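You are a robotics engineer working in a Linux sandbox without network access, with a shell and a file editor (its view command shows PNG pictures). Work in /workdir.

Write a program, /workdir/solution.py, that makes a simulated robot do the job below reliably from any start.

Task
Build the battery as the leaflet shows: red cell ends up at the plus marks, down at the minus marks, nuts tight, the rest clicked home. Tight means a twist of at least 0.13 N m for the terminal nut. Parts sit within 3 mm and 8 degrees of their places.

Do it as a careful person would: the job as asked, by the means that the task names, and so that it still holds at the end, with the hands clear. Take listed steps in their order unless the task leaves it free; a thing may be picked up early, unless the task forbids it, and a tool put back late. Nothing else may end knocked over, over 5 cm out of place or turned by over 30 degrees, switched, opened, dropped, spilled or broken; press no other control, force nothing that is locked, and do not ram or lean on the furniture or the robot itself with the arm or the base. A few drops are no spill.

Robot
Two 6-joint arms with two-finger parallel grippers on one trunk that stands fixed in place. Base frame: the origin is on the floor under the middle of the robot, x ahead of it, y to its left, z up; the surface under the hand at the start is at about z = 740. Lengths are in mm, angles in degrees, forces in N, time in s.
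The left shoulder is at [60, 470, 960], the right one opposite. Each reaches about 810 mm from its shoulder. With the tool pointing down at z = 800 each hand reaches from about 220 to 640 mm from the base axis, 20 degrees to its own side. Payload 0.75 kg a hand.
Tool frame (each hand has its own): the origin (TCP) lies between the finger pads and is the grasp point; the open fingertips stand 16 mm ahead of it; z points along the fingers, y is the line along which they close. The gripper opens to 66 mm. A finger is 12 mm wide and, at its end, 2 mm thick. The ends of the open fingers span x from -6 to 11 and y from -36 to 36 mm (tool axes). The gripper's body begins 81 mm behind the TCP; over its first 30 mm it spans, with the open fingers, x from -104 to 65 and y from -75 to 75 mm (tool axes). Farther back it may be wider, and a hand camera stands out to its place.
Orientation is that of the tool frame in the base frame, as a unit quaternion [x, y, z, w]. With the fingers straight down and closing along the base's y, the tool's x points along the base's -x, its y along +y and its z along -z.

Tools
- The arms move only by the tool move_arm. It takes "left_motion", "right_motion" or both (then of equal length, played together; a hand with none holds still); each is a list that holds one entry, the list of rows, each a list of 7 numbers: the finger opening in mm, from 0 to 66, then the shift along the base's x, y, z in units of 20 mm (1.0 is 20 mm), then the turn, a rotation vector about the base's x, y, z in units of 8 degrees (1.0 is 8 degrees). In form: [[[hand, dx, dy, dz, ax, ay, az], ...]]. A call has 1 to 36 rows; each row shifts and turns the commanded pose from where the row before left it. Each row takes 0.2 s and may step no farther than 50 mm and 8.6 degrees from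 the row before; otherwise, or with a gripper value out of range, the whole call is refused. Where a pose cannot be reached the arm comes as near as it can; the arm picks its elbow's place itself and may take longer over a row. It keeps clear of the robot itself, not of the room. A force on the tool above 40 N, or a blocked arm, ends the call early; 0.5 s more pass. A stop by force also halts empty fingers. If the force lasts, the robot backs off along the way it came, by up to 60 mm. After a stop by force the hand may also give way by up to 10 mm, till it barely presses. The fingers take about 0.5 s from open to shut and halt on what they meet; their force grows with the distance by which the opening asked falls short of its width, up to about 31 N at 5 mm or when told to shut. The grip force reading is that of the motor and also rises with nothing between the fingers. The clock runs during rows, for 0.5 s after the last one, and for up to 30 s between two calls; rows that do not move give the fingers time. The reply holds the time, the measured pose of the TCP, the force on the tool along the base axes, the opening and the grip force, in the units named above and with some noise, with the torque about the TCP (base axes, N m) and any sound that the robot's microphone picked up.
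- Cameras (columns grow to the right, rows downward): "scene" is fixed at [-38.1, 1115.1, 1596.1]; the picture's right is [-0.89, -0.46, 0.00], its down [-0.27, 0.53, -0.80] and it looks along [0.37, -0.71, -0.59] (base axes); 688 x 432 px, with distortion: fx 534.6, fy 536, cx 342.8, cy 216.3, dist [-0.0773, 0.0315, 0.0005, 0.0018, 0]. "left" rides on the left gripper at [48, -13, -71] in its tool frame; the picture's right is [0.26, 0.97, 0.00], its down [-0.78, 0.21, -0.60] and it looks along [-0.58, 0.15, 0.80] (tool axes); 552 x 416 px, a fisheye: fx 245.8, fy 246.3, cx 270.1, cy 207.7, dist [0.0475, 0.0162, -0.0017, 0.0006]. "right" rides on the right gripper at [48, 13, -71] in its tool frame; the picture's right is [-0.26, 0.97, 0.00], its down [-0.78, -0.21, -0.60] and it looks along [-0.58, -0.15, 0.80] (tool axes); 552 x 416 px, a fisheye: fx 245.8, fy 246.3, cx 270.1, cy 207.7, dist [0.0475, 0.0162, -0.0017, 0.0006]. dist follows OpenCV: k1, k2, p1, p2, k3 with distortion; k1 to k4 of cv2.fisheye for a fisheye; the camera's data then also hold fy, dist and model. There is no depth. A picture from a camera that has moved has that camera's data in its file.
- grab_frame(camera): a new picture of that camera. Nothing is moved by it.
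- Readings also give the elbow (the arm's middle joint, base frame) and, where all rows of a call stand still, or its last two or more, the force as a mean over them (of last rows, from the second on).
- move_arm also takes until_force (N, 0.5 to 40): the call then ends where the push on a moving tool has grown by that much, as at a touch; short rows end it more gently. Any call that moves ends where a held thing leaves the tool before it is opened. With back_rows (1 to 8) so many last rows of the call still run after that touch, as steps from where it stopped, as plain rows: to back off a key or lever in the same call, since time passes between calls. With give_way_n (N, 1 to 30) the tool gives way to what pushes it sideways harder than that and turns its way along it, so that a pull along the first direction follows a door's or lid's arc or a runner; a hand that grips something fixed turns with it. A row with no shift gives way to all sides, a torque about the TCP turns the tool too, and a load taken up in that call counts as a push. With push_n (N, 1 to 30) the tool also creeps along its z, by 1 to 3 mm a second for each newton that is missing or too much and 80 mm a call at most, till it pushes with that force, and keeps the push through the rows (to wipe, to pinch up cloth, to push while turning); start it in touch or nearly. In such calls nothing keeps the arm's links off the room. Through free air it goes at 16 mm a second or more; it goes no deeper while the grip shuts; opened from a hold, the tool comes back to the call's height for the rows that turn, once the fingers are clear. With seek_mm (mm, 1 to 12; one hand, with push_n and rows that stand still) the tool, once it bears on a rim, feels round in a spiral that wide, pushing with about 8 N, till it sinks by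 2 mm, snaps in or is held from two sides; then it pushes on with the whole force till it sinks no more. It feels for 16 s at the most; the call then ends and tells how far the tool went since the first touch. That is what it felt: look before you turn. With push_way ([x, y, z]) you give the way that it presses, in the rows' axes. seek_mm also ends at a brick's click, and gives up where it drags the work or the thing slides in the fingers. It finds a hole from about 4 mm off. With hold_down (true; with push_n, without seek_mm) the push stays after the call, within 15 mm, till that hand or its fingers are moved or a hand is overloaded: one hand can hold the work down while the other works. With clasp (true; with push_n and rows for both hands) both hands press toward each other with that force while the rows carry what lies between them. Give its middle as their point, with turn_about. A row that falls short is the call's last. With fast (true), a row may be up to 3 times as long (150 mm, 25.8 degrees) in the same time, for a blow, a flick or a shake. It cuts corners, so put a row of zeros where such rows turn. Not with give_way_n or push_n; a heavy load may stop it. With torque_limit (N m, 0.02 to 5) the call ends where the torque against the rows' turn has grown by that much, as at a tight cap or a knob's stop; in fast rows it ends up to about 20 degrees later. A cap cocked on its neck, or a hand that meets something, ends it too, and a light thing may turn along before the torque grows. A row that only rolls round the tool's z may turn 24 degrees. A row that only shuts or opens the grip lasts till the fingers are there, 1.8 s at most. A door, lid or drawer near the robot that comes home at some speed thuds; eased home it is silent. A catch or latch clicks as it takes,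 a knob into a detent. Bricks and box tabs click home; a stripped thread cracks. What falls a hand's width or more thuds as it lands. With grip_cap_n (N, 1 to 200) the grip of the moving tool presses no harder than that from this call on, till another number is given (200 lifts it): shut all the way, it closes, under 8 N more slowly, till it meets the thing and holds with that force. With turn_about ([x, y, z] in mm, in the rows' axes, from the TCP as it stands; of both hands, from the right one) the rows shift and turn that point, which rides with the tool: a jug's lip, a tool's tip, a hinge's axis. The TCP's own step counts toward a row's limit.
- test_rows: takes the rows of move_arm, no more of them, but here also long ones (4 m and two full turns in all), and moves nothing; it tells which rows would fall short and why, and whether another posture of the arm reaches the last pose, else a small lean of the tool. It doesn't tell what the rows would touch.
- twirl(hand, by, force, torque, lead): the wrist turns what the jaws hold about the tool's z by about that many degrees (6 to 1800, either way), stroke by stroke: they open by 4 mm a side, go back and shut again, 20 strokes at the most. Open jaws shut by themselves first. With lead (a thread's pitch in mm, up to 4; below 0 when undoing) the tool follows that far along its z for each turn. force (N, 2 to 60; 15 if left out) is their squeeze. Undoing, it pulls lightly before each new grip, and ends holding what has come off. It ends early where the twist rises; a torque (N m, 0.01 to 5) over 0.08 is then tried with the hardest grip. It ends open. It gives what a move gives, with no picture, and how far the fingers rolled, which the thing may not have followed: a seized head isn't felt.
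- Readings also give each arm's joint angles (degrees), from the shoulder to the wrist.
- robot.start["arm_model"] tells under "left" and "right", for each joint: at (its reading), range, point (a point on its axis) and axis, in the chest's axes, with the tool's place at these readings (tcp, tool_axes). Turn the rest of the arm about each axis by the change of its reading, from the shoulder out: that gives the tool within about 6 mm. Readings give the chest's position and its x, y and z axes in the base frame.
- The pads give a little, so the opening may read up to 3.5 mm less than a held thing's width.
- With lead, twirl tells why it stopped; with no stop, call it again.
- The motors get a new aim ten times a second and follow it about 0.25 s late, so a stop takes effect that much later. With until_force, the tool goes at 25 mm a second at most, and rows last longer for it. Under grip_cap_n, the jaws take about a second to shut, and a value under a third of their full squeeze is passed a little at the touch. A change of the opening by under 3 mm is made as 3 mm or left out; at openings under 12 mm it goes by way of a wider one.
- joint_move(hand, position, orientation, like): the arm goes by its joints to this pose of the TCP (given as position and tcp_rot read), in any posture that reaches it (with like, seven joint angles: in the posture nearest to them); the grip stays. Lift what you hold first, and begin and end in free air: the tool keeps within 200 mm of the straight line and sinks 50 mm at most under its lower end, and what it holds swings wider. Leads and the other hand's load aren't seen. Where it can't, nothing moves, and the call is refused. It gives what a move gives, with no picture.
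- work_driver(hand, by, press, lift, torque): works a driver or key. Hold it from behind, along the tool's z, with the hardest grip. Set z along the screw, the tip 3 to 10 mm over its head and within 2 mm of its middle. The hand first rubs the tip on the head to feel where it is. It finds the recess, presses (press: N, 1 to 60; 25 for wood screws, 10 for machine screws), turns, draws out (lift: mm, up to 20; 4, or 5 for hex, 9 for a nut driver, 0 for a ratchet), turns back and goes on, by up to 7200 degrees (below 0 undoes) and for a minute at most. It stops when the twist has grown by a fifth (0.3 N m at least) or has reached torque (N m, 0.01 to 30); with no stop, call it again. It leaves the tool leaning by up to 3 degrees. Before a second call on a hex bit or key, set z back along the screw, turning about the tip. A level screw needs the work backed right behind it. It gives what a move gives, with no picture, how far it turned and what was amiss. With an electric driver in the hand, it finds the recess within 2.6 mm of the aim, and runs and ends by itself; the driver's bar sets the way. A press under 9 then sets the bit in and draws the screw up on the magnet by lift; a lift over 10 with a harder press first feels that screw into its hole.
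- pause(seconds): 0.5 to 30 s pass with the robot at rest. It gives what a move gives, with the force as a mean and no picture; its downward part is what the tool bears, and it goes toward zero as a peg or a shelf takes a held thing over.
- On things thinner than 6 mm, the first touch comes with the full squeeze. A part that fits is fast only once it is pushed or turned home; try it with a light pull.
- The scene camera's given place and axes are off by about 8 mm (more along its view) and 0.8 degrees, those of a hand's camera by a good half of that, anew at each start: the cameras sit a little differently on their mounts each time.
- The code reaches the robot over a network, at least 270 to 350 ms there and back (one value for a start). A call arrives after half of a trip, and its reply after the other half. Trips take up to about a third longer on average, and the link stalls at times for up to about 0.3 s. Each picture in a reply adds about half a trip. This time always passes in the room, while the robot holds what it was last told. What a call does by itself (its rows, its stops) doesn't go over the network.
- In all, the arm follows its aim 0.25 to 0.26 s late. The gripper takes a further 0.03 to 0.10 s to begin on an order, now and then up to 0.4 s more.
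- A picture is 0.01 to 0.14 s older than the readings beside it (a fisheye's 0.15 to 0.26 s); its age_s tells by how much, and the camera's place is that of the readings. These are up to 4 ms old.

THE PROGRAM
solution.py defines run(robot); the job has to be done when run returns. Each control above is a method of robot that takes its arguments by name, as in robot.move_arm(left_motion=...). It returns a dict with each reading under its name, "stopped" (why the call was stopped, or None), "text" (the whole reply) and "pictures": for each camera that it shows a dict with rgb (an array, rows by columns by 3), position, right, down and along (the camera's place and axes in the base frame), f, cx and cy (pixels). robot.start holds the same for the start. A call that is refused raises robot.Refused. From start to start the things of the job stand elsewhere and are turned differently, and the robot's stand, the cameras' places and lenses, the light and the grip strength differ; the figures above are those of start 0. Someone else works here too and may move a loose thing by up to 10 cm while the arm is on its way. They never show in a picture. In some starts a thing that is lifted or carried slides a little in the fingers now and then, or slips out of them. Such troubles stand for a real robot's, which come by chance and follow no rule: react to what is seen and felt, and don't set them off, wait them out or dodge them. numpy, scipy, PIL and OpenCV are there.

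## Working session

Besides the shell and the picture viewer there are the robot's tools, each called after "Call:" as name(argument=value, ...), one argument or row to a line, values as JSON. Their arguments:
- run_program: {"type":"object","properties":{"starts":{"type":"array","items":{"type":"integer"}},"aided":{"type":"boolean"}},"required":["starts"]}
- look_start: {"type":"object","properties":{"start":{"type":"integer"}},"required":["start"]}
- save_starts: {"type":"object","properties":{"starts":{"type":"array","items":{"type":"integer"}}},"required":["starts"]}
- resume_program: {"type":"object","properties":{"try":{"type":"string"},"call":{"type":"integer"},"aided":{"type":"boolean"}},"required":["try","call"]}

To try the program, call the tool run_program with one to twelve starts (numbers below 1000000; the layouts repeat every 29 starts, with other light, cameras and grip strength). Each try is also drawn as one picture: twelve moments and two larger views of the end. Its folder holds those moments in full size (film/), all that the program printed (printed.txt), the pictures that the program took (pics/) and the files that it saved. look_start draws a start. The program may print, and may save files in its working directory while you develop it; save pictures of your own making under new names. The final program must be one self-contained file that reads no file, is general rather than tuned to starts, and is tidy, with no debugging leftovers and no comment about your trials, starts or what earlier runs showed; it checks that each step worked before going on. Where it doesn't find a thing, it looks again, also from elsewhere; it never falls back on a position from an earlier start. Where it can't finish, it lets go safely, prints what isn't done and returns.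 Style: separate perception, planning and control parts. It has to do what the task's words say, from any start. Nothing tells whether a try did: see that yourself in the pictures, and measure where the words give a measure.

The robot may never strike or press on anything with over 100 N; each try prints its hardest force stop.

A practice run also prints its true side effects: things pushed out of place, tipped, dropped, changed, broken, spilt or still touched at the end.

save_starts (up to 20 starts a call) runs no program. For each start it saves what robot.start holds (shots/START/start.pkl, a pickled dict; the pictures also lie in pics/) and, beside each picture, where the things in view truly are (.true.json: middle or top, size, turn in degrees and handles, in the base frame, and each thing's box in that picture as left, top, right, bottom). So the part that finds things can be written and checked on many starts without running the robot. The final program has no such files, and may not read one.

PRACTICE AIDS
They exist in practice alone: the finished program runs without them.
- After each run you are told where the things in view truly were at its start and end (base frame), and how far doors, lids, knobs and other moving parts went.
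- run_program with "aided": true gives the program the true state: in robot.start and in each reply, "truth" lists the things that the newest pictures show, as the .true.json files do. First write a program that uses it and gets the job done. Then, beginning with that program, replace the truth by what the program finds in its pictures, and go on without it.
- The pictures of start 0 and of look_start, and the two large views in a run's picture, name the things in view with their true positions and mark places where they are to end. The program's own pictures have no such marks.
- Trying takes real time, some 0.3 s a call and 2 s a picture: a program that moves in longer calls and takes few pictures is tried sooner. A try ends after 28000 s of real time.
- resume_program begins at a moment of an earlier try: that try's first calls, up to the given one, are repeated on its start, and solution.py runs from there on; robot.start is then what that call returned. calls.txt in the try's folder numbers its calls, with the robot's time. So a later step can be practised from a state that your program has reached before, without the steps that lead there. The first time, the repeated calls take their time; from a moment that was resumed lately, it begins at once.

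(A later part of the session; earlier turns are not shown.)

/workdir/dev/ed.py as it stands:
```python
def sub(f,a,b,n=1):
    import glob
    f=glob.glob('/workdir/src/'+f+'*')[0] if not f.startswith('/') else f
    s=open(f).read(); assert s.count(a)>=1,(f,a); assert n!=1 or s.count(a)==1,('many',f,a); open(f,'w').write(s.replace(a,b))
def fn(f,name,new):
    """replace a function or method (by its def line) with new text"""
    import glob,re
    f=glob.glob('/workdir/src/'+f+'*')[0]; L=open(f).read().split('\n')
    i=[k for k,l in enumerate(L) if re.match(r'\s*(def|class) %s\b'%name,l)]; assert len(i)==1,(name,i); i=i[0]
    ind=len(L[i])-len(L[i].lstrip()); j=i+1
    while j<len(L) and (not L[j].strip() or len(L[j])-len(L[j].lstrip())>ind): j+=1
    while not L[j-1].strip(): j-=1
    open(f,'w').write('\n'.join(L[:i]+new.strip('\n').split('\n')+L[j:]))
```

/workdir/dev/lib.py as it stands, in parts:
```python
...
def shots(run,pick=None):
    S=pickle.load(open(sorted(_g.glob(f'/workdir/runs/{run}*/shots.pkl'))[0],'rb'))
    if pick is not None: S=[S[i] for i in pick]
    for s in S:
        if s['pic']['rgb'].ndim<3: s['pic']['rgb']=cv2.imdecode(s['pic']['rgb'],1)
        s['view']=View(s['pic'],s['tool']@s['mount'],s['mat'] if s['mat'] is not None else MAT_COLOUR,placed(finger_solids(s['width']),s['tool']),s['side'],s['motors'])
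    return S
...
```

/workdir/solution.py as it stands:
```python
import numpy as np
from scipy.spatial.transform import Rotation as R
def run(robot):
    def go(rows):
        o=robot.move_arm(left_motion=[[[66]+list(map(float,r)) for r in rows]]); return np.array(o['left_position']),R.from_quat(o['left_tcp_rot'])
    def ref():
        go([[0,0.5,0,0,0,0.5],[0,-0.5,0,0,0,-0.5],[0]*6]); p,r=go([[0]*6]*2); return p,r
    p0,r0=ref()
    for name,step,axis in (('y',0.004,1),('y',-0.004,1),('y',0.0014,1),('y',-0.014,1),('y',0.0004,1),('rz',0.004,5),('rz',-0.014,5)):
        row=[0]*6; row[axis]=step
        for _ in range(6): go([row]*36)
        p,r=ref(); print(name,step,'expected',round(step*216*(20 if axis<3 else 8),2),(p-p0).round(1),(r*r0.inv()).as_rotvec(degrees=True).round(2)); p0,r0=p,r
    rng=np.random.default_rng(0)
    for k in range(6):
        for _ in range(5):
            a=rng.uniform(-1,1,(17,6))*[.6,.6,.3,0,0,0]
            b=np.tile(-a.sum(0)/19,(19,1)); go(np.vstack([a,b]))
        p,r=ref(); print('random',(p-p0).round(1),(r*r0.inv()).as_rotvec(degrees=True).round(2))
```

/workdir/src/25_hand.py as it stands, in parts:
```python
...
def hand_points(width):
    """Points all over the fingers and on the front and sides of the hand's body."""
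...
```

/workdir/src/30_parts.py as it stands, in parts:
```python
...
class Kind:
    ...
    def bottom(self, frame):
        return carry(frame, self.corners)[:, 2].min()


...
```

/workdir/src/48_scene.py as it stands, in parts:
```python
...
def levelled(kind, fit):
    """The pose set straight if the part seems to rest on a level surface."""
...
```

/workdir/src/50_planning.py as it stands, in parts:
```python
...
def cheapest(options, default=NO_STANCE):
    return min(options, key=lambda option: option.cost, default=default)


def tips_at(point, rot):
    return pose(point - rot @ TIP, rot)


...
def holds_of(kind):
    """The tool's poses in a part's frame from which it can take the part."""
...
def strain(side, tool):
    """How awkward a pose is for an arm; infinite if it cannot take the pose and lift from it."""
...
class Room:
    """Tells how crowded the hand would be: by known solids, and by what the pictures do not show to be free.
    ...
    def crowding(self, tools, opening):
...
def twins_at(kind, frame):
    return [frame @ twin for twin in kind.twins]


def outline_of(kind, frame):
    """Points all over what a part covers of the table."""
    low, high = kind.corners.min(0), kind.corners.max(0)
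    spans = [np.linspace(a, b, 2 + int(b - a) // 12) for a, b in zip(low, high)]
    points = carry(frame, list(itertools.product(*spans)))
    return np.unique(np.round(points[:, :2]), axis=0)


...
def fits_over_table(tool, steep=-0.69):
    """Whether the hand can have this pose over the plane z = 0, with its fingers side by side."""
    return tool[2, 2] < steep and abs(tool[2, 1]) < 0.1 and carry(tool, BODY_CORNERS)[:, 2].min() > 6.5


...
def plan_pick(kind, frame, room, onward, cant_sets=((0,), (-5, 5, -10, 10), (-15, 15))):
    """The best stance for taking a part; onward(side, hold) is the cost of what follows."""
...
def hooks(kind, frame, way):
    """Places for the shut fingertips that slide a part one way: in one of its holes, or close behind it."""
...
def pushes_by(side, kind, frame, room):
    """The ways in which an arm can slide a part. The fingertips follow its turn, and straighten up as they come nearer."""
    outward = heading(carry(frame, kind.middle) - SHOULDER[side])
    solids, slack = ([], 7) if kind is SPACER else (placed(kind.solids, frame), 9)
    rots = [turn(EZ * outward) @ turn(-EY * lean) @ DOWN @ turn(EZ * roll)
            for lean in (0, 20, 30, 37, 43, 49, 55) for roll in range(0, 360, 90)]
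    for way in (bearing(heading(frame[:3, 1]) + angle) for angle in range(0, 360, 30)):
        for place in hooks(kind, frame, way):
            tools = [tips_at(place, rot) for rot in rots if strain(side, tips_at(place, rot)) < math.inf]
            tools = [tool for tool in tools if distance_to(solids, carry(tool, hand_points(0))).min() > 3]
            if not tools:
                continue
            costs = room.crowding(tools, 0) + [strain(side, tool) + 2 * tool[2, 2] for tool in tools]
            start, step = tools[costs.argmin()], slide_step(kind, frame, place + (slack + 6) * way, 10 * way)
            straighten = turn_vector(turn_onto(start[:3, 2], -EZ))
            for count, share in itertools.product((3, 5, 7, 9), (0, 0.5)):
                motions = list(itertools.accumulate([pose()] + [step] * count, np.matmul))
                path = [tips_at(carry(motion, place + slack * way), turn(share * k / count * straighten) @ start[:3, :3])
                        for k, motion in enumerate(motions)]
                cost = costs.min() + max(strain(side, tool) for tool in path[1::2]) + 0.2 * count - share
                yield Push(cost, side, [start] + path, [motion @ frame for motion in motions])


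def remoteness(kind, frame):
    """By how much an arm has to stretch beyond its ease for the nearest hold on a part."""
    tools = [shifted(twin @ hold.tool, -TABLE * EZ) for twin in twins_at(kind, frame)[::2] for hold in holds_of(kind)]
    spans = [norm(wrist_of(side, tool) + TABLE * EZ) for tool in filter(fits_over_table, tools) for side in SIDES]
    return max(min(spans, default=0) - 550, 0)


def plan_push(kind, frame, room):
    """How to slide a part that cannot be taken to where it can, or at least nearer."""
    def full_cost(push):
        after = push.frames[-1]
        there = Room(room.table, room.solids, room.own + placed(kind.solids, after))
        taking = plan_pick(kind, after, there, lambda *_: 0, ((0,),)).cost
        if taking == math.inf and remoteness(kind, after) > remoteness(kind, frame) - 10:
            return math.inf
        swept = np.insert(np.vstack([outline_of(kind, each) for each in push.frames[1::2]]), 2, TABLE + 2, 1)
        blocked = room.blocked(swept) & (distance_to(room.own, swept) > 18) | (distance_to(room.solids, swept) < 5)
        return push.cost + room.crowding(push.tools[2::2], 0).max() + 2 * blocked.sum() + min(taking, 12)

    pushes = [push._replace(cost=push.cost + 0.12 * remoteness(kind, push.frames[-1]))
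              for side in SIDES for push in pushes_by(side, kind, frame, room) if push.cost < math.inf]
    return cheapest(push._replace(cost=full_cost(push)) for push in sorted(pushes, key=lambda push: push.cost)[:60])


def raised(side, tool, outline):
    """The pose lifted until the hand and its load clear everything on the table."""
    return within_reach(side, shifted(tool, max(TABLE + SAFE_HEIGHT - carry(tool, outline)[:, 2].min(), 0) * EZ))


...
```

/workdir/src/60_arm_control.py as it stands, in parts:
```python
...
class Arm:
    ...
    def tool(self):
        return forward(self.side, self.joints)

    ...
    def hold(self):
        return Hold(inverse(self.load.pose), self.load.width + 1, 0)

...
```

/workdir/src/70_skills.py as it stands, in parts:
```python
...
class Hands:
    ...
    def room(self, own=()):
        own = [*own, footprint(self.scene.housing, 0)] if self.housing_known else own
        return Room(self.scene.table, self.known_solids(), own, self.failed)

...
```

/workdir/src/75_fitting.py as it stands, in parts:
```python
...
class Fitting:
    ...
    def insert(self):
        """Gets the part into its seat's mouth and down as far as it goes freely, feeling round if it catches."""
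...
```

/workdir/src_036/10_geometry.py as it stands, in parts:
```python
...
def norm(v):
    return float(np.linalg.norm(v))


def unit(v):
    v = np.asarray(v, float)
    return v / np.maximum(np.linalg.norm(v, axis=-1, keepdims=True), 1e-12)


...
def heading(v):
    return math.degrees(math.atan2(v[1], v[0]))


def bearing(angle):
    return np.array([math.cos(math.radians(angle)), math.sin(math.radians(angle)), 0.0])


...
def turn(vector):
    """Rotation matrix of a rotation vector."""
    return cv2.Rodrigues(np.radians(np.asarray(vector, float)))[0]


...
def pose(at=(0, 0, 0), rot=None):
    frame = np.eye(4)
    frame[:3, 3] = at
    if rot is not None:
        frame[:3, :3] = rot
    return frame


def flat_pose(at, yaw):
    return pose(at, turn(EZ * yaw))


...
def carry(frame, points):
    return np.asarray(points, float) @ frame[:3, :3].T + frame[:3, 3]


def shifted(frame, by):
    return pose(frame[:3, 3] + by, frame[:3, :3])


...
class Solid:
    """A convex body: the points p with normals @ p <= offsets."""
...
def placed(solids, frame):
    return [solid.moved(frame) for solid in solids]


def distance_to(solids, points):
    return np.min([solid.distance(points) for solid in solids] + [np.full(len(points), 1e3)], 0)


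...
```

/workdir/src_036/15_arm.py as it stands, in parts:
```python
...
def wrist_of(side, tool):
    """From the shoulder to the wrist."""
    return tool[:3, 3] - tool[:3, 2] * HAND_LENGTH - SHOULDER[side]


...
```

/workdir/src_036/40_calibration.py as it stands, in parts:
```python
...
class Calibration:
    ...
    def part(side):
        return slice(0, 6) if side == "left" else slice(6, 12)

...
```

```bash
cd /workdir; printf "import sys; sys.path.insert(0,'/workdir/dev')\nimport tr\ndef run(robot): tr.whole(robot,'039_start14',848)\n" > solution.py; ls runs | tail -5; ls runs/039_start14 | head -30
```

```text
039_start20
039_start21
039_start22
039_start23
040_start0
calls.txt
film
film.png
log.txt
moves.pkl
pics
printed.txt
shots.pkl
solution.py
state_111.pkl.gz
state_148.pkl.gz
state_191.pkl.gz
state_224.pkl.gz
state_268.pkl.gz
state_386.pkl.gz
state_432.pkl.gz
state_490.pkl.gz
state_537.pkl.gz
state_568.pkl.gz
state_58.pkl.gz
state_606.pkl.gz
state_715.pkl.gz
state_82.pkl.gz
state_848.pkl.gz
```

Call:
resume_program(
  try="039_start14",
  call=848,
  aided=true,
)

```text
start 14: the program ran to its end; ended at 2573 s after 277 calls; force stops 0; side effects: none; picture: runs/041_start14/film.png
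truly, at the start (base frame, mm): battery housing middle [349.0, 144.0, 786.0], turned 99.0 degrees; battery cell middle [418.0, 548.0, 775.0], turned -27.0 degrees; battery cell middle [447.0, 394.0, 779.0], turned -89.0 degrees; battery cell middle [288.0, 313.0, 775.0], turned 118.0 degrees; battery cell middle [342.0, 305.0, 775.0], turned -171.0 degrees; battery cell middle [544.0, 568.0, 775.0], turned 150.0 degrees; battery cell middle [499.0, 394.0, 779.0], turned -89.0 degrees; battery cell middle [500.0, 344.0, 779.0], turned -89.0 degrees; battery cell middle [501.0, 294.0, 779.0], turned -89.0 degrees; cell spacer middle [602.0, 88.0, 746.0], turned 33.0 degrees; copper contact disc middle [477.0, 146.0, 746.0], turned 39.0 degrees; copper contact disc middle [594.0, -243.0, 746.0], turned -65.0 degrees; terminal nut middle [474.0, -44.0, 747.0], turned 175.0 degrees; terminal nut middle [367.0, -96.0, 747.0], turned -126.0 degrees; battery cover middle [689.0, -164.0, 755.0], turned 104.0 degrees; balance board middle [497.0, -218.0, 762.0], turned -90.0 degrees
truly, at the end (base frame, mm): battery housing middle [289.0, -33.0, 786.0], turned -83.0 degrees; battery cell middle [302.0, -36.0, 779.0], turned -10.0 degrees; battery cell middle [268.0, 39.0, 779.0], turned 82.0 degrees; battery cell middle [293.0, 42.0, 779.0], turned 82.0 degrees; battery cell middle [274.0, -14.0, 779.0], turned 68.0 degrees; cell spacer middle [285.0, 2.0, 810.0], turned -84.0 degrees; copper contact disc middle [281.0, 28.0, 819.0], turned -67.0 degrees; copper contact disc middle [288.0, -25.0, 819.0], turned 66.0 degrees; terminal nut middle [288.0, -25.0, 832.0], turned 102.0 degrees; terminal nut middle [282.0, 28.0, 832.0], turned -123.0 degrees; battery cover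 middle [732.0, -106.0, 755.0], turned 68.0 degrees; balance board middle [497.0, -218.0, 762.0], turned -90.0 degrees; blade fuse middle [408.0, -328.0, 744.0], turned -79.0 degrees; socket cap middle [566.0, -138.0, 748.0], turned 176.0 degrees; cell holder middle [472.0, 369.0, 749.0], turned -89.0 degrees; spacer rest middle [590.0, 355.0, 746.0], turned -90.0 degrees
```

```bash
cd /workdir; head -50 runs/041_start14/log.txt | cut -c1-220
```

```text
  #851 look cover s0 sup 0.98 112 [696.2 -156.5 756.4] err [7.2 7.5 1.4] tilt 1/0 yaw 1.2 
  #854 again cover s1 sup 1.00 113 [695.1 -156.1 755.9] err [6.1 7.9 0.9] tilt 0/0 yaw 1.4 
  #854 pick inf None None 
  #854 push 25.5 right [706.1 -224.9 759.0] [0.5 0.3 -0.8] [653.1 -143.0 759.0] [686.3 -89.9 740.9] 69.1
** #855 moved battery cover [ 716. -207.  755.] 106.0 0
  #856 hover cover s2 sup 0.10 11 [694.2 -156.5 753.0] err [-21.8 50.5 -2.0] tilt 0/0 yaw -0.8 
Once more: the cover is no longer where it was.
!! #856 Trouble the cover is no longer where it was | complete:222 fit:234 bring:203 fetch:193 pick:173 push:215 come_over:183
  #887 housing right 0.89 367 [1.3 0.8 0.7 0.7 -0.5 -0.4] H [292.8 -28.6 -82.3] off [0.4 0.2 -0.6 0.3 -1.5 -2.3]
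  #889 housing right 0.89 335 [-0.4 -1.2 1.2 0.0 -0.7 -0.4] H [292.1 -28.8 -82.4] off [0.4 0.2 -0.5 0.4 -1.6 -2.3]
  #891 look cover s17 sup 1.00 113 [720.6 -199.2 756.3] err [4.6 7.8 1.3] tilt 0/0 yaw 1.2 
  #893 again cover s18 sup 1.00 111 [721.2 -200.0 755.8] err [5.2 7.0 0.8] tilt 0/0 yaw 1.0 
  #893 pick inf None None 
  #893 push 34.8 right [675.2 -188.8 759.0] [0.6 0.2 -0.8] [702.7 -161.1 759.0] [735.7 -189.6 740.8] 90.3
  #895 hover cover s19 sup 1.00 87 [721.4 -200.0 756.1] err [5.4 7.0 1.1] tilt 0/0 yaw 1.0 
  #897 hooked [-0.9 -0.1 -2.9] [-5.5 -2.5 1.6]
  #898 pushed [26.9 27.2 -2.8] [-12.4 -5.7 2.6]
  #901 look cover s20 sup 1.00 113 [739.1 -192.0 757.1] err [6.1 9.0 2.1] tilt 0/0 yaw 1.1 
  #904 again cover s21 sup 1.00 111 [738.2 -193.6 755.5] err [5.2 7.4 0.5] tilt 0/0 yaw 0.9 
  #904 pick inf None None 
  #904 push 39.1 right [736.6 -263.2 759.0] [0.6 0.2 -0.8] [699.3 -173.2 759.0] [741.6 -127.0 740.5] 58.7
  #906 hover cover s22 sup 1.00 105 [738.3 -193.2 756.3] err [5.3 7.8 1.3] tilt 0/0 yaw 1.0 
  #908 hooked [-0.3 0.7 -0.1] [-11.8 -3.4 2.1]
** #909 moved battery cover [ 727. -129.  755.] 73.0 0
  #909 pushed [-36.9 88.0 -0.4] [-11.4 -5.8 3.4]
  #913 look cover s23 sup 1.00 112 [732.4 -120.2 756.6] err [4.4 8.8 1.6] tilt 1/0 yaw 0.9 
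  #917 again cover s24 sup 1.00 104 [733.0 -120.7 756.7] err [5.0 8.3 1.7] tilt 1/0 yaw 0.8 
  #917 pick inf None None 
  #917 push 31.7 right [713.9 -187.3 759.0] [0.6 0.3 -0.7] [705.4 -149.3 759.0] [736.7 -96.2 741.7] 63.4
  #919 hover cover s25 sup 1.00 97 [732.5 -120.9 755.9] err [4.5 8.1 0.9] tilt 1/0 yaw 0.8 
  #921 hooked [-0.3 -1.7 -0.9] [-9.7 -3.9 2.7]
** #922 moved battery cover [ 732. -106.  755.] 68.0 0
  #922 pushed [-8.8 36.3 -2.3] [-11.8 -6.4 2.9]
  #925 look cover s26 sup 0.96 108 [736.6 -98.6 756.0] err [4.6 7.4 1.0] tilt 0/0 yaw 0.7 
  #929 again cover s27 sup 1.00 104 [736.7 -98.6 756.7] err [4.7 7.4 1.7] tilt 1/0 yaw 0.4 
  #929 pick inf None None 
  #929 push inf None
  #932 look cover s28 sup 0.32 36 [751.7 64.1 755.0] err [19.7 170.1 -0.0] tilt 0/0 yaw 16.2 
Once more: no cover was found.
!! #932 Trouble no cover was found | complete:222 fit:234 bring:203 fetch:197
  #960 housing right 0.93 380 [0.8 0.3 0.6 0.2 -0.4 0.0] H [292.1 -29.0 -82.4] off [0.4 0.1 -0.5 0.4 -1.6 -2.3]
  #962 housing right 0.90 282 [-0.4 -0.9 0.2 -0.1 -0.5 -0.6] H [291.8 -29.0 -82.6] off [0.4 0.1 -0.4 0.4 -1.6 -2.2]
  #964 look cover s43 sup 0.91 104 [737.1 -97.0 755.4] err [5.1 9.0 0.4] tilt 0/0 yaw 0.6 
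  #967 again cover s44 sup 1.00 103 [736.7 -98.0 755.9] err [4.7 8.0 0.9] tilt 1/0 yaw 0.4 
  #967 pick inf None None 
  #967 push inf None
  #970 look cover s45 sup 0.35 40 [752.0 63.3 755.1] err [20.0 169.3 0.1] tilt 0/0 yaw 16.2 
Once more: no cover was found.
!! #970 Trouble no cover was found | complete:222 fit:234 bring:203 fetch:197
  #998 housing right 0.92 379 [0.9 0.5 0.5 0.3 -0.5 0.0] H [291.8 -29.2 -82.5] off [0.4 0.1 -0.4 0.4 -1.6 -2.3]
```

View /workdir/runs/041_start14/film.png

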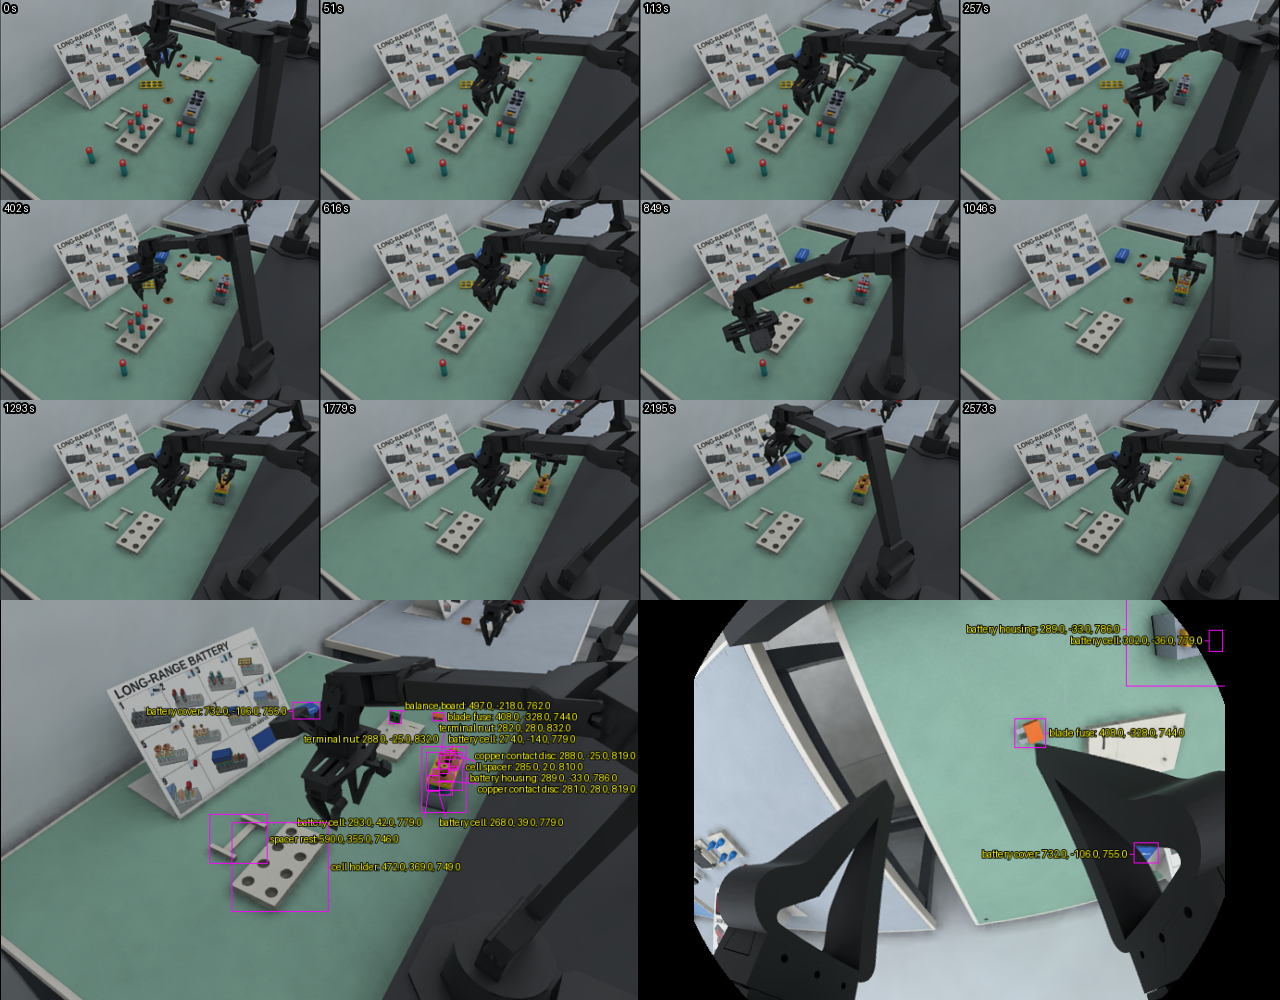

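```bash
cd /workdir/dev; cat > t_pull3.py <<'EOF'
from tr import *
import gzip
def st(run,n): return pickle.load(gzip.open(f'/workdir/runs/{run}/state_{n}.pkl.gz'))
run,n,si,kind='039_start14',848,232,COVER
job=st(run,n); S=pickle.load(open(f'/workdir/runs/{run}/shots.pkl','rb')); F=S[si]['fits'][-1][2]
frame=levelled(kind,Fit(F,VIEW_SPREAD)); frame=shifted(frame,max(TABLE-kind.bottom(frame),0)*EZ)
h=job.hands; room=h.room(placed(kind.solids,frame)); side='right'
outward = heading(carry(frame, kind.middle) - SHOULDER[side]); solids=placed(kind.solids, frame)
for a in (-30,0,30):
    way=bearing(heading(frame[:3,0])+180+a)
    for place in hooks(kind,frame,way)[::2]:
        print(a,place,[ '%d/%d:%.0f,%.0f,%.0f'%(lean,roll,strain(side,t),distance_to(solids,carry(t,hand_points(0))).min(),room.crowding([t],0)[0]) for lean in (30,37,43,49) for roll in (0,90,270) for t in [tips_at(place,turn(EZ * outward) @ turn(-EY * lean) @ DOWN @ turn(EZ * roll))]])
EOF
python t_pull3.py
```

```text
-30 [ 694.51 -135.54  759.  ] ['30/0:inf,1,26', '30/90:inf,-0,28', '30/270:inf,3,28', '37/0:inf,1,28', '37/90:inf,-0,28', '37/270:inf,3,28', '43/0:2,1,28', '43/90:3,-0,31', '43/270:3,3,31', '49/0:3,1,31', '49/90:3,0,33', '49/270:3,3,34']
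-30 [ 709.72 -130.86  759.  ] ['30/0:inf,1,26', '30/90:inf,-0,28', '30/270:inf,3,28', '37/0:inf,1,28', '37/90:inf,-0,28', '37/270:inf,3,28', '43/0:inf,1,28', '43/90:inf,-1,30', '43/270:inf,-0,30', '49/0:4,-1,30', '49/90:5,-4,35', '49/270:4,-0,36']
-30 [ 724.92 -126.18  759.  ] ['30/0:inf,1,10', '30/90:inf,-0,10', '30/270:inf,3,10', '37/0:inf,1,13', '37/90:inf,-0,11', '37/270:inf,3,12', '43/0:inf,1,15', '43/90:inf,-1,17', '43/270:inf,-0,18', '49/0:inf,-1,21', '49/90:inf,-4,22', '49/270:inf,-0,24']
0 [ 681.53 -137.49  759.  ] ['30/0:inf,6,26', '30/90:inf,4,29', '30/270:inf,5,29', '37/0:2,4,29', '37/90:2,5,29', '37/270:2,5,29', '43/0:2,4,29', '43/90:2,4,29', '43/270:2,5,29', '49/0:inf,5,29', '49/90:inf,5,31', '49/270:inf,5,31']
0 [ 694.69 -133.49  759.  ] ['30/0:inf,3,26', '30/90:inf,2,28', '30/270:inf,5,29', '37/0:inf,3,29', '37/90:inf,2,28', '37/270:inf,5,29', '43/0:2,3,28', '43/90:3,1,31', '43/270:3,5,32', '49/0:3,3,31', '49/90:3,1,33', '49/270:3,5,34']
0 [ 707.85 -129.5   759.  ] ['30/0:inf,3,26', '30/90:inf,2,28', '30/270:inf,5,29', '37/0:inf,3,29', '37/90:inf,2,28', '37/270:inf,3,29', '43/0:inf,2,28', '43/90:inf,-1,30', '43/270:inf,2,31', '49/0:4,-1,30', '49/90:4,-3,35', '49/270:4,2,37']
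0 [ 721.  -125.5  759. ] ['30/0:inf,3,17', '30/90:inf,2,22', '30/270:inf,5,23', '37/0:inf,3,22', '37/90:inf,2,24', '37/270:inf,3,25', '43/0:inf,2,22', '43/90:inf,-1,26', '43/270:inf,2,27', '49/0:inf,-1,24', '49/90:inf,-3,30', '49/270:inf,0,33']
30 [ 671.04 -142.53  759.  ] ['30/0:3,7,26', '30/90:3,5,26', '30/270:3,6,26', '37/0:1,6,25', '37/90:2,5,26', '37/270:2,6,26', '43/0:2,6,25', '43/90:2,6,26', '43/270:2,6,26', '49/0:inf,6,25', '49/90:inf,7,26', '49/270:inf,7,26']
30 [ 686.28 -137.95  759.  ] ['30/0:inf,5,26', '30/90:inf,3,29', '30/270:inf,4,29', '37/0:2,4,29', '37/90:2,2,29', '37/270:2,3,29', '43/0:2,3,29', '43/90:2,2,29', '43/270:2,3,29', '49/0:3,2,30', '49/90:inf,2,31', '49/270:inf,3,31']
30 [ 701.51 -133.38  759.  ] ['30/0:inf,1,26', '30/90:inf,-0,28', '30/270:inf,3,28', '37/0:inf,1,28', '37/90:inf,-0,28', '37/270:inf,3,28', '43/0:2,1,28', '43/90:3,-0,30', '43/270:3,2,30', '49/0:3,0,30', '49/90:3,-0,34', '49/270:3,3,34']
```

```bash
cd /workdir/dev; cat > e1.py <<'EOF'
from ed import *
sub('50','carry(tool, hand_points(0))).min() > 3]','carry(tool, hand_points(0))).min() > 0]')
sub('50','''            for count, share in itertools.product((3, 5, 7, 9), (0, 0.5)):
                motions = list(itertools.accumulate([pose()] + [step] * count, np.matmul))
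                path = [tips_at(carry(motion, place + slack * way), turn(share * k / count * straighten) @ start[:3, :3])
                        for k, motion in enumerate(motions)]
                cost = costs.min() + max(strain(side, tool) for tool in path[1::2]) + 0.2 * count - share
                yield Push(cost, side, [start] + path, [motion @ frame for motion in motions])
''','''            motions = list(itertools.accumulate([pose()] + [step] * 19, np.matmul))
            for rate in (0, 0.04):
                path = [tips_at(carry(motion, place + slack * way), turn(rate * k * straighten) @ start[:3, :3])
                        for k, motion in enumerate(motions)]
                strains = np.maximum.accumulate([strain(side, tool) for tool in path[3::2]])
                for count, worst in zip(range(4, 21, 2), strains):
                    frames = [motion @ frame for motion in motions[:count]]
                    yield Push(costs.min() + worst + 0.15 * count - 10 * rate, side, [start] + path[:count], frames)
''')
fn('50','plan_push','''
def plan_push(kind, frame, room):
    """How to slide a part that cannot be taken to where it can, or at least nearer. Long ways are cut short."""
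    def with_room(push):
        swept = np.insert(np.vstack([outline_of(kind, each) for each in push.frames[1::2]]), 2, TABLE + 2, 1)
        blocked = room.blocked(swept) & (distance_to(room.own, swept) > 18) | (distance_to(room.solids, swept) < 5)
        return push._replace(cost=push.cost + 2 * blocked.sum() + room.crowding(push.tools[2::2], 0).max())

    def with_taking(push):
        there = Room(room.table, room.solids, room.own + placed(kind.solids, push.frames[-1]))
        taking = plan_pick(kind, push.frames[-1], there, lambda *_: 0, ((0,),)).cost
        nearer = remoteness(kind, push.frames[-1]) < remoteness(kind, frame) - 20
        return push._replace(cost=push.cost + min(taking, 20 if nearer else math.inf))

    pushes = [push._replace(cost=push.cost + 0.12 * remoteness(kind, push.frames[-1]))
              for side in SIDES for push in pushes_by(side, kind, frame, room) if push.cost < math.inf]
    for count, judge in ((150, with_room), (20, with_taking)):
        pushes = [judge(push) for push in sorted(pushes, key=lambda push: push.cost)[:count]]
    best = cheapest(pushes, Push(math.inf, None, [], []))
    return best._replace(tools=best.tools[:12], frames=best.frames[:11])
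''')
EOF
python e1.py; cat > t_pull.py <<'EOF'
from tr import *
def show(kind,frame,room):
    t=time.time(); p=plan_push(kind,frame,room); print('  push %.1f'%p.cost,p.side,*([carry(p.tools[0],TIP)[:2],p.tools[0][2,2].round(2),carry(p.tools[-1],TIP)[:2],p.frames[-1][:2,3],round(heading(p.frames[-1][:3,0])),round(remoteness(kind,p.frames[-1]))] if p.side else []),'%.1fs'%(time.time()-t))
    return p
class Free:
    things=[Solid.box((700,800),(-40,420),(740,900)),Solid.box((460,530),(-260,-20),(740,760))]
    def free(s,p): return distance_to(s.things,p)>2
for kind,at,rel in ((COVER,(694,-156),79),(COVER,(721,-200),84),(COVER,(653,-70),63),(COVER,(653,-70),90),(COVER,(653,-70),-70),(COVER,(739,-232),90),(COVER,(739,-232),-70),(COVER,(750,-432),90),(SPACER,(619,24),-58),(SPACER,(720,-220),90)):
    frame=flat_pose((*at,TABLE),rel+heading(np.array([*at,0])-SHOULDER['left' if at[1]>0 else 'right']))@kind.rests[0][0]
    print(kind.name,at,rel)
    for k in range(5):
        room=Room(Free(),[],placed(kind.solids,frame)); c=plan_pick(kind,frame,room,lambda *_:0).cost
        if c<math.inf: print('  pick',c); break
        p=show(kind,frame,room)
        if p.cost==math.inf: break
        frame=p.frames[-1]
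EOF
python t_pull.py
```

```text
cover (694, -156) 79
  push 15.8 right [ 726.1  -220.99] -0.73 [ 688.55 -118.91] [646.47 -71.13] 119 81 1.0s
  push 7.1 right [ 686.88 -130.12] -0.73 [630.15 -37.12] [588.17   9.25] 126 0 1.3s
  pick 3.356015112089272
cover (721, -200) 84
  push 29.5 right [ 694.32 -135.62] -0.73 [ 695.49 -242.51] [ 753.46 -266.31] 147 73 0.9s
  pick 11.393559549069222
cover (653, -70) 63
  push 10.5 right [628.45  -3.15] -0.66 [682.03 -97.43] [ 678.9  -160.01] 76 46 0.9s
  pick 6.089191803067502
cover (653, -70) 90
  push 7.3 right [ 692.8 -129. ] -0.73 [631.84 -38.63] [597.08  12.9 ] 124 0 1.2s
  pick 3.627849319541975
cover (653, -70) -70
  push 8.2 right [ 698.45 -128.52] -0.73 [619.08 -54.53] [600.9    8.39] -56 0 1.0s
  pick 3.888142772441273
cover (739, -232) 90
  push 35.2 right [ 708.88 -169.16] -0.73 [ 715.83 -275.83] [ 774.99 -296.46] 150 70 0.9s
  pick 14.158785698147483
cover (739, -232) -70
  push 31.4 right [ 689.2  -183.25] -0.8 [ 703.54 -240.31] [ 762.65 -261.09] -31 78 0.8s
  pick 12.546926348955207
cover (750, -432) 90
  push 24.8 right [ 738.56 -363.26] -0.8 [ 715.54 -467.65] [ 766.62 -503.93] 133 42 1.3s
  pick 13.24015854110416
spacer (619, 24) -58
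  push 3.5 left [610.83  65.31] -0.8 [515.03 110.04] [550.66  78.59] -65 0 1.7s
  pick 1.4252939388982209
spacer (720, -220) 90
  push 4.3 right [ 693.8 -187.1] -0.8 [ 612.8  -252.22] [ 657.2  -247.05] 160 0 1.8s
  pick 2.3430365768773944
```

Call:
resume_program(
  try="039_start14",
  call=848,
  aided=true,
)

```text
start 14: the program ran to its end; ended at 2560 s after 271 calls; force stops 0; side effects: none; picture: runs/042_start14/film.png
truly, at the start (base frame, mm): battery housing middle [349.0, 144.0, 786.0], turned 99.0 degrees; battery cell middle [418.0, 548.0, 775.0], turned -27.0 degrees; battery cell middle [447.0, 394.0, 779.0], turned -89.0 degrees; battery cell middle [288.0, 313.0, 775.0], turned 118.0 degrees; battery cell middle [342.0, 305.0, 775.0], turned -171.0 degrees; battery cell middle [544.0, 568.0, 775.0], turned 150.0 degrees; battery cell middle [499.0, 394.0, 779.0], turned -89.0 degrees; battery cell middle [500.0, 344.0, 779.0], turned -89.0 degrees; battery cell middle [501.0, 294.0, 779.0], turned -89.0 degrees; cell spacer middle [602.0, 88.0, 746.0], turned 33.0 degrees; copper contact disc middle [477.0, 146.0, 746.0], turned 39.0 degrees; copper contact disc middle [594.0, -243.0, 746.0], turned -65.0 degrees; terminal nut middle [474.0, -44.0, 747.0], turned 175.0 degrees; terminal nut middle [367.0, -96.0, 747.0], turned -126.0 degrees; battery cover middle [689.0, -164.0, 755.0], turned 104.0 degrees; balance board middle [497.0, -218.0, 762.0], turned -90.0 degrees
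truly, at the end (base frame, mm): battery housing middle [289.0, -33.0, 786.0], turned -83.0 degrees; battery cell middle [302.0, -36.0, 779.0], turned -10.0 degrees; battery cell middle [277.0, -40.0, 779.0], turned 142.0 degrees; battery cell middle [268.0, 39.0, 779.0], turned 82.0 degrees; battery cell middle [293.0, 42.0, 779.0], turned 82.0 degrees; battery cell middle [274.0, -14.0, 779.0], turned 68.0 degrees; cell spacer middle [285.0, 2.0, 810.0], turned -84.0 degrees; copper contact disc middle [281.0, 28.0, 819.0], turned -67.0 degrees; copper contact disc middle [288.0, -25.0, 819.0], turned 66.0 degrees; terminal nut middle [288.0, -25.0, 832.0], turned 102.0 degrees; terminal nut middle [282.0, 28.0, 832.0], turned -123.0 degrees; battery cover middle [797.0, -312.0, 755.0], turned 162.0 degrees; balance board middle [497.0, -218.0, 762.0], turned -90.0 degrees; blade fuse middle [408.0, -328.0, 744.0], turned -79.0 degrees; socket cap middle [566.0, -138.0, 748.0], turned 176.0 degrees; cell holder middle [472.0, 369.0, 749.0], turned -89.0 degrees
```

```bash
cd /workdir; head -70 runs/042_start14/log.txt | cut -c1-200; tail -2 runs/042_start14/log.txt
```

```text
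  #851 look cover s0 sup 0.99 113 [696.1 -156.7 756.3] err [7.1 7.3 1.3] tilt 1/0 yaw 1.0 
  #854 again cover s1 sup 1.00 113 [694.8 -156.1 755.9] err [5.8 7.9 0.9] tilt 1/0 yaw 1.3 
  #854 pick inf None None 
  #854 push 16.1 right [726.9 -221.2 759.0] [0.6 0.3 -0.7] [689.4 -119.1 759.0] [647.4 -71.2 740.9] 118.8
** #855 moved battery cover [ 716. -207.  755.] 106.0 0
  #856 hover cover s2 sup 0.21 13 [694.0 -156.8 752.6] err [-22.0 50.2 -2.4] tilt 1/0 yaw -0.9 
Once more: the cover is no longer where it was.
!! #856 Trouble the cover is no longer where it was | complete:222 fit:234 bring:203 fetch:193 pick:173 push:215 come_over:183
  #886 housing right 0.91 375 [0.8 0.7 1.2 0.4 -0.4 -0.2] H [292.8 -28.4 -82.2] off [0.4 0.2 -0.6 0.3 -1.6 -2.3]
  #888 housing right 0.89 333 [-0.4 -1.3 0.8 0.0 -0.7 -0.5] H [292.2 -28.5 -82.4] off [0.4 0.2 -0.5 0.3 -1.6 -2.3]
  #890 look cover s17 sup 1.00 113 [721.4 -199.0 756.6] err [5.4 8.0 1.6] tilt 1/0 yaw 1.1 
  #892 again cover s18 sup 1.00 111 [721.5 -199.8 755.6] err [5.5 7.2 0.6] tilt 0/0 yaw 0.9 
  #892 pick inf None None 
  #892 push 35.8 right [694.0 -135.7 759.0] [0.6 0.3 -0.7] [696.6 -242.6 759.0] [754.8 -265.7 740.6] 147.2
  #894 hover cover s19 sup 0.89 96 [721.1 -200.4 756.4] err [5.1 6.6 1.4] tilt 0/0 yaw 1.0 
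  #896 hooked [-0.2 0.5 -2.0] [-9.7 -4.8 3.7]
** #897 moved battery cover [ 747. -275.  755.] 139.0 0
  #897 pushed [3.0 -104.1 -2.2] [1.6 1.9 -3.0]
  #901 look cover s20 sup 1.00 107 [755.1 -266.6 757.0] err [7.1 8.4 2.0] tilt 1/0 yaw 1.1 
  #903 again cover s21 sup 1.00 110 [754.4 -267.9 755.6] err [6.4 7.1 0.6] tilt 1/0 yaw 0.9 
  #903 pick inf None None 
  #903 push 30.1 right [696.5 -229.2 759.0] [0.6 0.2 -0.8] [710.6 -265.5 759.0] [770.6 -283.7 740.6] 152.0
  #905 hover cover s22 sup 0.99 73 [755.0 -267.8 756.2] err [7.0 7.2 1.2] tilt 1/0 yaw 0.8 
  #909 hooked [-2.4 1.0 0.2] [-10.2 -3.5 2.9]
** #910 moved battery cover [ 764. -291.  755.] 147.0 0
  #910 pushed [14.1 -35.4 1.6] [-10.7 -2.9 2.3]
  #913 look cover s23 sup 1.00 107 [771.0 -282.6 756.4] err [7.0 8.4 1.4] tilt 1/0 yaw 0.9 
  #917 again cover s24 sup 1.00 114 [771.3 -283.8 756.5] err [7.3 7.2 1.5] tilt 1/0 yaw 0.8 
  #917 pick inf None None 
  #917 push 34.6 right [708.7 -253.3 759.0] [0.6 0.2 -0.8] [740.3 -302.9 759.0] [803.0 -303.9 741.5] 167.9
  #919 hover cover s25 sup 1.00 66 [771.5 -284.9 756.3] err [7.5 6.1 1.3] tilt 1/0 yaw 0.7 
  #923 hooked [0.9 0.2 0.2] [-8.8 -2.3 3.3]
** #924 moved battery cover [ 797. -312.  755.] 162.0 0
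  #924 pushed [30.6 -49.5 -0.2] [-12.2 -2.1 2.8]
  #927 look cover s26 sup 0.99 105 [804.3 -303.9 756.6] err [7.3 8.1 1.6] tilt 0/0 yaw 1.0 
  #930 again cover s27 sup 1.00 113 [805.8 -304.4 756.5] err [8.8 7.6 1.5] tilt 0/0 yaw 1.1 
  #930 pick inf None None 
  #930 push inf right [763.3 -334.0 759.0] [0.7 0.1 -0.7] [755.6 -295.7 759.0] [804.4 -289.0 741.5] 145.8
  #933 look cover s28 sup 0.33 37 [754.8 65.1 754.8] err [-42.2 377.1 -0.2] tilt 0/0 yaw -77.8 
Once more: no cover was found.
!! #933 Trouble no cover was found | complete:222 fit:234 bring:203 fetch:197
  #961 housing right 0.92 380 [1.2 0.3 0.5 0.3 -0.4 -0.0] H [292.2 -28.8 -82.4] off [0.4 0.1 -0.5 0.4 -1.6 -2.3]
  #963 housing right 0.89 285 [-0.5 -0.4 0.3 0.1 -0.4 -0.5] H [291.9 -28.8 -82.6] off [0.4 0.1 -0.4 0.4 -1.6 -2.2]
  #965 look cover s43 sup 1.00 105 [804.3 -303.6 756.9] err [7.3 8.4 1.9] tilt 1/0 yaw 1.0 
  #967 again cover s44 sup 0.99 112 [804.4 -304.5 756.2] err [7.4 7.5 1.2] tilt 1/0 yaw 1.1 
  #967 pick inf None None 
  #967 push inf right [761.9 -334.1 759.0] [0.7 0.1 -0.7] [754.3 -295.8 759.0] [803.0 -289.2 741.2] 145.8
  #970 look cover s45 sup 0.35 40 [728.5 66.2 755.7] err [-68.5 378.2 0.7] tilt 0/0 yaw -77.6 
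Once more: no cover was found.
!! #970 Trouble no cover was found | complete:222 fit:234 bring:203 fetch:197
  #998 housing right 0.90 371 [0.8 0.8 0.6 0.5 -0.4 0.0] H [291.9 -29.0 -82.6] off [0.4 0.1 -0.4 0.4 -1.6 -2.3]
  #1000 housing right 0.88 273 [-0.6 -0.4 0.3 0.0 -0.3 -0.5] H [291.8 -29.0 -82.7] off [0.4 0.1 -0.4 0.4 -1.7 -2.2]
  #1002 look cover s60 sup 1.00 105 [803.7 -303.9 756.8] err [6.7 8.1 1.8] tilt 0/0 yaw 1.1 
  #1004 again cover s61 sup 0.99 112 [803.9 -304.7 756.1] err [6.9 7.3 1.1] tilt 0/0 yaw 1.0 
  #1004 pick inf None None 
  #1004 push inf right [761.3 -334.2 759.0] [0.7 0.1 -0.7] [753.7 -295.9 759.0] [802.4 -289.4 741.1] 145.8
  #1007 look cover s62 sup 0.34 38 [754.1 64.8 754.3] err [-42.9 376.8 -0.7] tilt 1/0 yaw -77.5 
Once more: no cover was found.
!! #1007 Trouble no cover was found | complete:222 fit:234 bring:203 fetch:197
  #1035 housing right 0.90 368 [0.8 0.2 0.5 0.2 -0.4 0.1] H [291.7 -29.2 -82.6] off [0.4 0.0 -0.3 0.5 -1.7 -2.2]
  #1037 housing right 0.89 289 [0.0 -0.5 -0.2 -0.1 -0.5 -0.4] H [291.7 -29.1 -82.7] off [0.4 0.0 -0.3 0.5 -1.7 -2.2]
  #1039 look cover s77 sup 1.00 110 [803.8 -303.6 756.9] err [6.8 8.4 1.9] tilt 1/0 yaw 1.0 
  #1041 again cover s78 sup 1.00 113 [804.4 -304.7 756.1] err [7.4 7.3 1.1] tilt 0/0 yaw 1.0 
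  #1041 pick inf None None 
  #1041 push inf right [761.8 -334.2 759.0] [0.7 0.1 -0.7] [754.2 -295.9 759.0] [802.9 -289.3 741.1] 145.8
  #1044 look cover s79 sup 0.33 37 [752.8 63.7 754.6] err [-44.2 375.7 -0.4] tilt 0/0 yaw -77.7 
Once more: no cover was found.
!! #1044 Trouble no cover was found | complete:222 fit:234 bring:203 fetch:197
  #1072 housing right 0.92 374 [0.7 0.1 0.5 0.2 -0.3 0.1] H [291.6 -29.3 -82.7] off [0.4 0.0 -0.3 0.5 -1.7 -2.2]
  #1074 housing right 0.92 290 [0.1 -0.2 -0.1 -0.1 -0.5 -0.4] H [291.6 -29.2 -82.7] off [0.4 0.0 -0.3 0.5 -1.7 -2.2]
RESULT 13 clicks 0 cpu 32
calls 1119 t 2559.6 real 461
```

```bash
cd /workdir/dev; cat > e1.py <<'EOF'
from ed import *
sub('50','''    rots = [turn(EZ * outward) @ turn(-EY * lean) @ DOWN @ turn(EZ * roll)
            for lean in (0, 20, 30, 37, 43, 49, 55) for roll in range(0, 360, 90)]
''','''    rots = [turn(EZ * (outward + skew)) @ turn(-EY * lean) @ DOWN @ turn(EZ * roll)
            for lean, skew in [(lean, 0) for lean in (0, 20, 30, 37, 43, 49)] + [(55, -15), (55, 15)]
            for roll in (-90, 0, 90)]
''')
fn('50','remoteness','''
def remoteness(kind, frame):
    """By how much an arm has to reach beyond its ease for the nearest hold on a part."""
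    tools = [twin @ hold.tool for twin in twins_at(kind, frame)[::1 + kind.is_round] for hold in holds_of(kind)]
    tools = [tool for tool in tools if fits_over_table(shifted(tool, -TABLE * EZ), -0.6)]
    wrists = [(wrist_of(side, tool), tool[:3, 1]) for tool in tools for side in SIDES]
    reaches = [norm(wrist[:2]) - 0.3 * wrist[2] - 25 * abs(unit(wrist) @ closing) for wrist, closing in wrists]
    return max(min(reaches, default=0) - 575, 0)
''')
fn('50','plan_push','''
def plan_push(kind, frame, room, ahead=1):
    """How to slide a part that cannot be taken to where it can, looking so many more pushes ahead."""
    def with_room(push):
        swept = np.insert(np.vstack([outline_of(kind, each) for each in push.frames[1::2]]), 2, TABLE + 2, 1)
        blocked = room.blocked(swept) & (distance_to(room.own, swept) > 18) | (distance_to(room.solids, swept) < 5)
        return push._replace(cost=push.cost + 2 * blocked.sum() + room.crowding(push.tools[2::2], 0).max())

    def guess(push):
        return push.cost + 0.3 * remoteness(kind, push.frames[-1])

    def with_sequel(push):
        after = push.frames[-1]
        there = Room(room.table, room.solids, room.own + placed(kind.solids, after))
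        left = remoteness(kind, after)
        sequel = min(plan_pick(kind, after, there, lambda *_: 0).cost, 20) + 0.5 * left
        if left and ahead:
            sequel = min(sequel, plan_push(kind, after, there, ahead - 1).cost)
        return push._replace(cost=push.cost + sequel)

    pushes = [push for side in SIDES for push in pushes_by(side, kind, frame, room) if push.cost < math.inf]
    by_way = {}
    for push in sorted(map(with_room, sorted(pushes, key=guess)[:100 + 200 * ahead]), key=guess):
        by_way.setdefault(round(heading(gap(*push.tools[:2])[0])), push)
    best = cheapest(map(with_sequel, list(by_way.values())[:2 + 6 * ahead]), Push(math.inf, None, [], []))
    return best._replace(tools=best.tools[:12], frames=best.frames[:11])
''')
EOF
python e1.py; cat > t_pull.py <<'EOF'
from tr import *
def show(kind,frame,room):
    t=time.time(); p=plan_push(kind,frame,room); print('  push %.1f'%p.cost,p.side,*([carry(p.tools[0],TIP)[:2],p.tools[0][2,2].round(2),carry(p.tools[-1],TIP)[:2],p.frames[-1][:2,3],round(heading(p.frames[-1][:3,0])),round(remoteness(kind,p.frames[-1]))] if p.side else []),'%.1fs'%(time.time()-t))
    return p
class Free:
    things=[Solid.box((700,800),(-40,420),(740,900)),Solid.box((460,530),(-260,-20),(740,760))]
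    def free(s,p): return distance_to(s.things,p)>2
for kind,at,rel in ((COVER,(694,-156),79),(COVER,(721,-200),84),(COVER,(754,-268),-56),(COVER,(653,-70),63),(COVER,(653,-70),90),(COVER,(653,-70),-70),(COVER,(739,-232),90),(COVER,(739,-232),-70),(COVER,(750,-432),90),(SPACER,(619,24),-58),(SPACER,(720,-220),90)):
    frame=flat_pose((*at,TABLE),rel+heading(np.array([*at,0])-SHOULDER['left' if at[1]>0 else 'right']))@kind.rests[0][0]
    print(kind.name,at,rel,remoteness(kind,frame))
    for k in range(5):
        room=Room(Free(),[],placed(kind.solids,frame)); c=plan_pick(kind,frame,room,lambda *_:0).cost
        if c<math.inf: print('  pick',c); break
        p=show(kind,frame,room)
        if p.cost==math.inf: break
        frame=p.frames[-1]
EOF
python t_pull.py
```

```text
cover (694, -156) 79 95.30099371147742
  push 12.5 right [668.3  -91.23] -0.57 [ 667.85 -198.12] [ 725.45 -222.8 ] 146 37 13.4s
  pick 8.518308095472374
cover (721, -200) 84 108.31778559419445
  push 21.5 right [ 733.01 -268.64] -0.57 [ 676.67 -177.8 ] [ 712.82 -126.62] 66 17 13.6s
  pick 8.50156475339092
cover (754, -268) -56 53.00711038148927
  push 23.7 right [ 737.62 -201.08] -0.66 [ 731.05 -259.63] [ 762.66 -311.51] -26 0 9.2s
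  pick 10.10246792528037
cover (653, -70) 63 66.70060573092769
  push 10.2 right [ 700.4  -119.99] -0.57 [631.61 -81.8 ] [610.64 -24.79] 77 0 8.0s
  pick 5.309143691139065
cover (653, -70) 90 44.236088816959295
  push 9.6 right [ 687.1  -132.84] -0.57 [654.81 -83.47] [629.16 -26.42] 121 1 9.8s
  pick 5.917456662929398
cover (653, -70) -70 42.388964326030305
  push 8.8 right [ 690.26 -136.78] -0.57 [665.56 -83.21] [628.8  -26.58] -33 0 6.1s
  pick 5.468364219413079
cover (739, -232) 90 117.20457632605417
  push 32.7 right [ 754.7  -299.89] -0.57 [ 693.53 -212.23] [ 726.87 -159.17] 69 30 9.3s
  pick 11.854021494616632
cover (739, -232) -70 89.18636104309542
  push 27.3 right [ 689.2  -183.25] -0.8 [ 725.36 -273.8 ] [ 787.92 -277.36] -14 14 8.1s
  pick 14.283490045033101
cover (750, -432) 90 88.74739988875524
  push 21.1 right [ 738.56 -363.26] -0.8 [ 715.54 -467.65] [ 766.62 -503.93] 133 2 10.5s
  pick 13.24015854110416
spacer (619, 24) -58 38.156854164739684
  push 5.6 left [610.83  65.31] -0.8 [562.94  96.04] [588.63  56.06] -81 0 3.9s
  pick 4.2035653931829895
spacer (720, -220) 90 106.76231503526799
  push 6.2 right [ 693.8 -187.1] -0.8 [ 588.15 -191.34] [ 634.2  -202.89] 142 0 4.2s
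  pick 4.684237280246589
```

```bash
cd /workdir/dev; cat > e1.py <<'EOF'
from ed import *
sub('50','''        sequel = min(plan_pick(kind, after, there, lambda *_: 0).cost, 20) + 0.5 * left
''','''        nearer = left < remoteness(kind, frame) - 20
        sequel = min(plan_pick(kind, after, there, lambda *_: 0).cost, 20 if nearer else math.inf) + 0.5 * left
''')
EOF
python e1.py
```

```text
(no output)
```

Call:
resume_program(
  try="039_start14",
  call=848,
  aided=true,
)

```text
start 14: the program ran to its end; ended at 2542 s after 310 calls; force stops 0; side effects: none; picture: runs/043_start14/film.png
truly, at the start (base frame, mm): battery housing middle [349.0, 144.0, 786.0], turned 99.0 degrees; battery cell middle [418.0, 548.0, 775.0], turned -27.0 degrees; battery cell middle [447.0, 394.0, 779.0], turned -89.0 degrees; battery cell middle [288.0, 313.0, 775.0], turned 118.0 degrees; battery cell middle [342.0, 305.0, 775.0], turned -171.0 degrees; battery cell middle [544.0, 568.0, 775.0], turned 150.0 degrees; battery cell middle [499.0, 394.0, 779.0], turned -89.0 degrees; battery cell middle [500.0, 344.0, 779.0], turned -89.0 degrees; battery cell middle [501.0, 294.0, 779.0], turned -89.0 degrees; cell spacer middle [602.0, 88.0, 746.0], turned 33.0 degrees; copper contact disc middle [477.0, 146.0, 746.0], turned 39.0 degrees; copper contact disc middle [594.0, -243.0, 746.0], turned -65.0 degrees; terminal nut middle [474.0, -44.0, 747.0], turned 175.0 degrees; terminal nut middle [367.0, -96.0, 747.0], turned -126.0 degrees; battery cover middle [689.0, -164.0, 755.0], turned 104.0 degrees; balance board middle [497.0, -218.0, 762.0], turned -90.0 degrees
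truly, at the end (base frame, mm): battery housing middle [289.0, -33.0, 786.0], turned -83.0 degrees; battery cell middle [302.0, -36.0, 779.0], turned -10.0 degrees; battery cell middle [277.0, -40.0, 779.0], turned 142.0 degrees; battery cell middle [268.0, 39.0, 779.0], turned 82.0 degrees; battery cell middle [293.0, 42.0, 779.0], turned 82.0 degrees; cell spacer middle [286.0, 2.0, 810.0], turned -84.0 degrees; battery cover middle [286.0, 2.0, 827.0], turned -84.0 degrees; balance board middle [296.0, -91.0, 787.0], turned -84.0 degrees; blade fuse middle [294.0, -70.0, 789.0], turned -85.0 degrees; socket cap middle [299.0, -112.0, 792.0], turned -84.0 degrees; cell holder middle [472.0, 369.0, 749.0], turned -89.0 degrees; spacer rest middle [590.0, 355.0, 746.0], turned -90.0 degrees; fittings holder middle [469.0, -151.0, 750.0], turned -91.0 degrees
```

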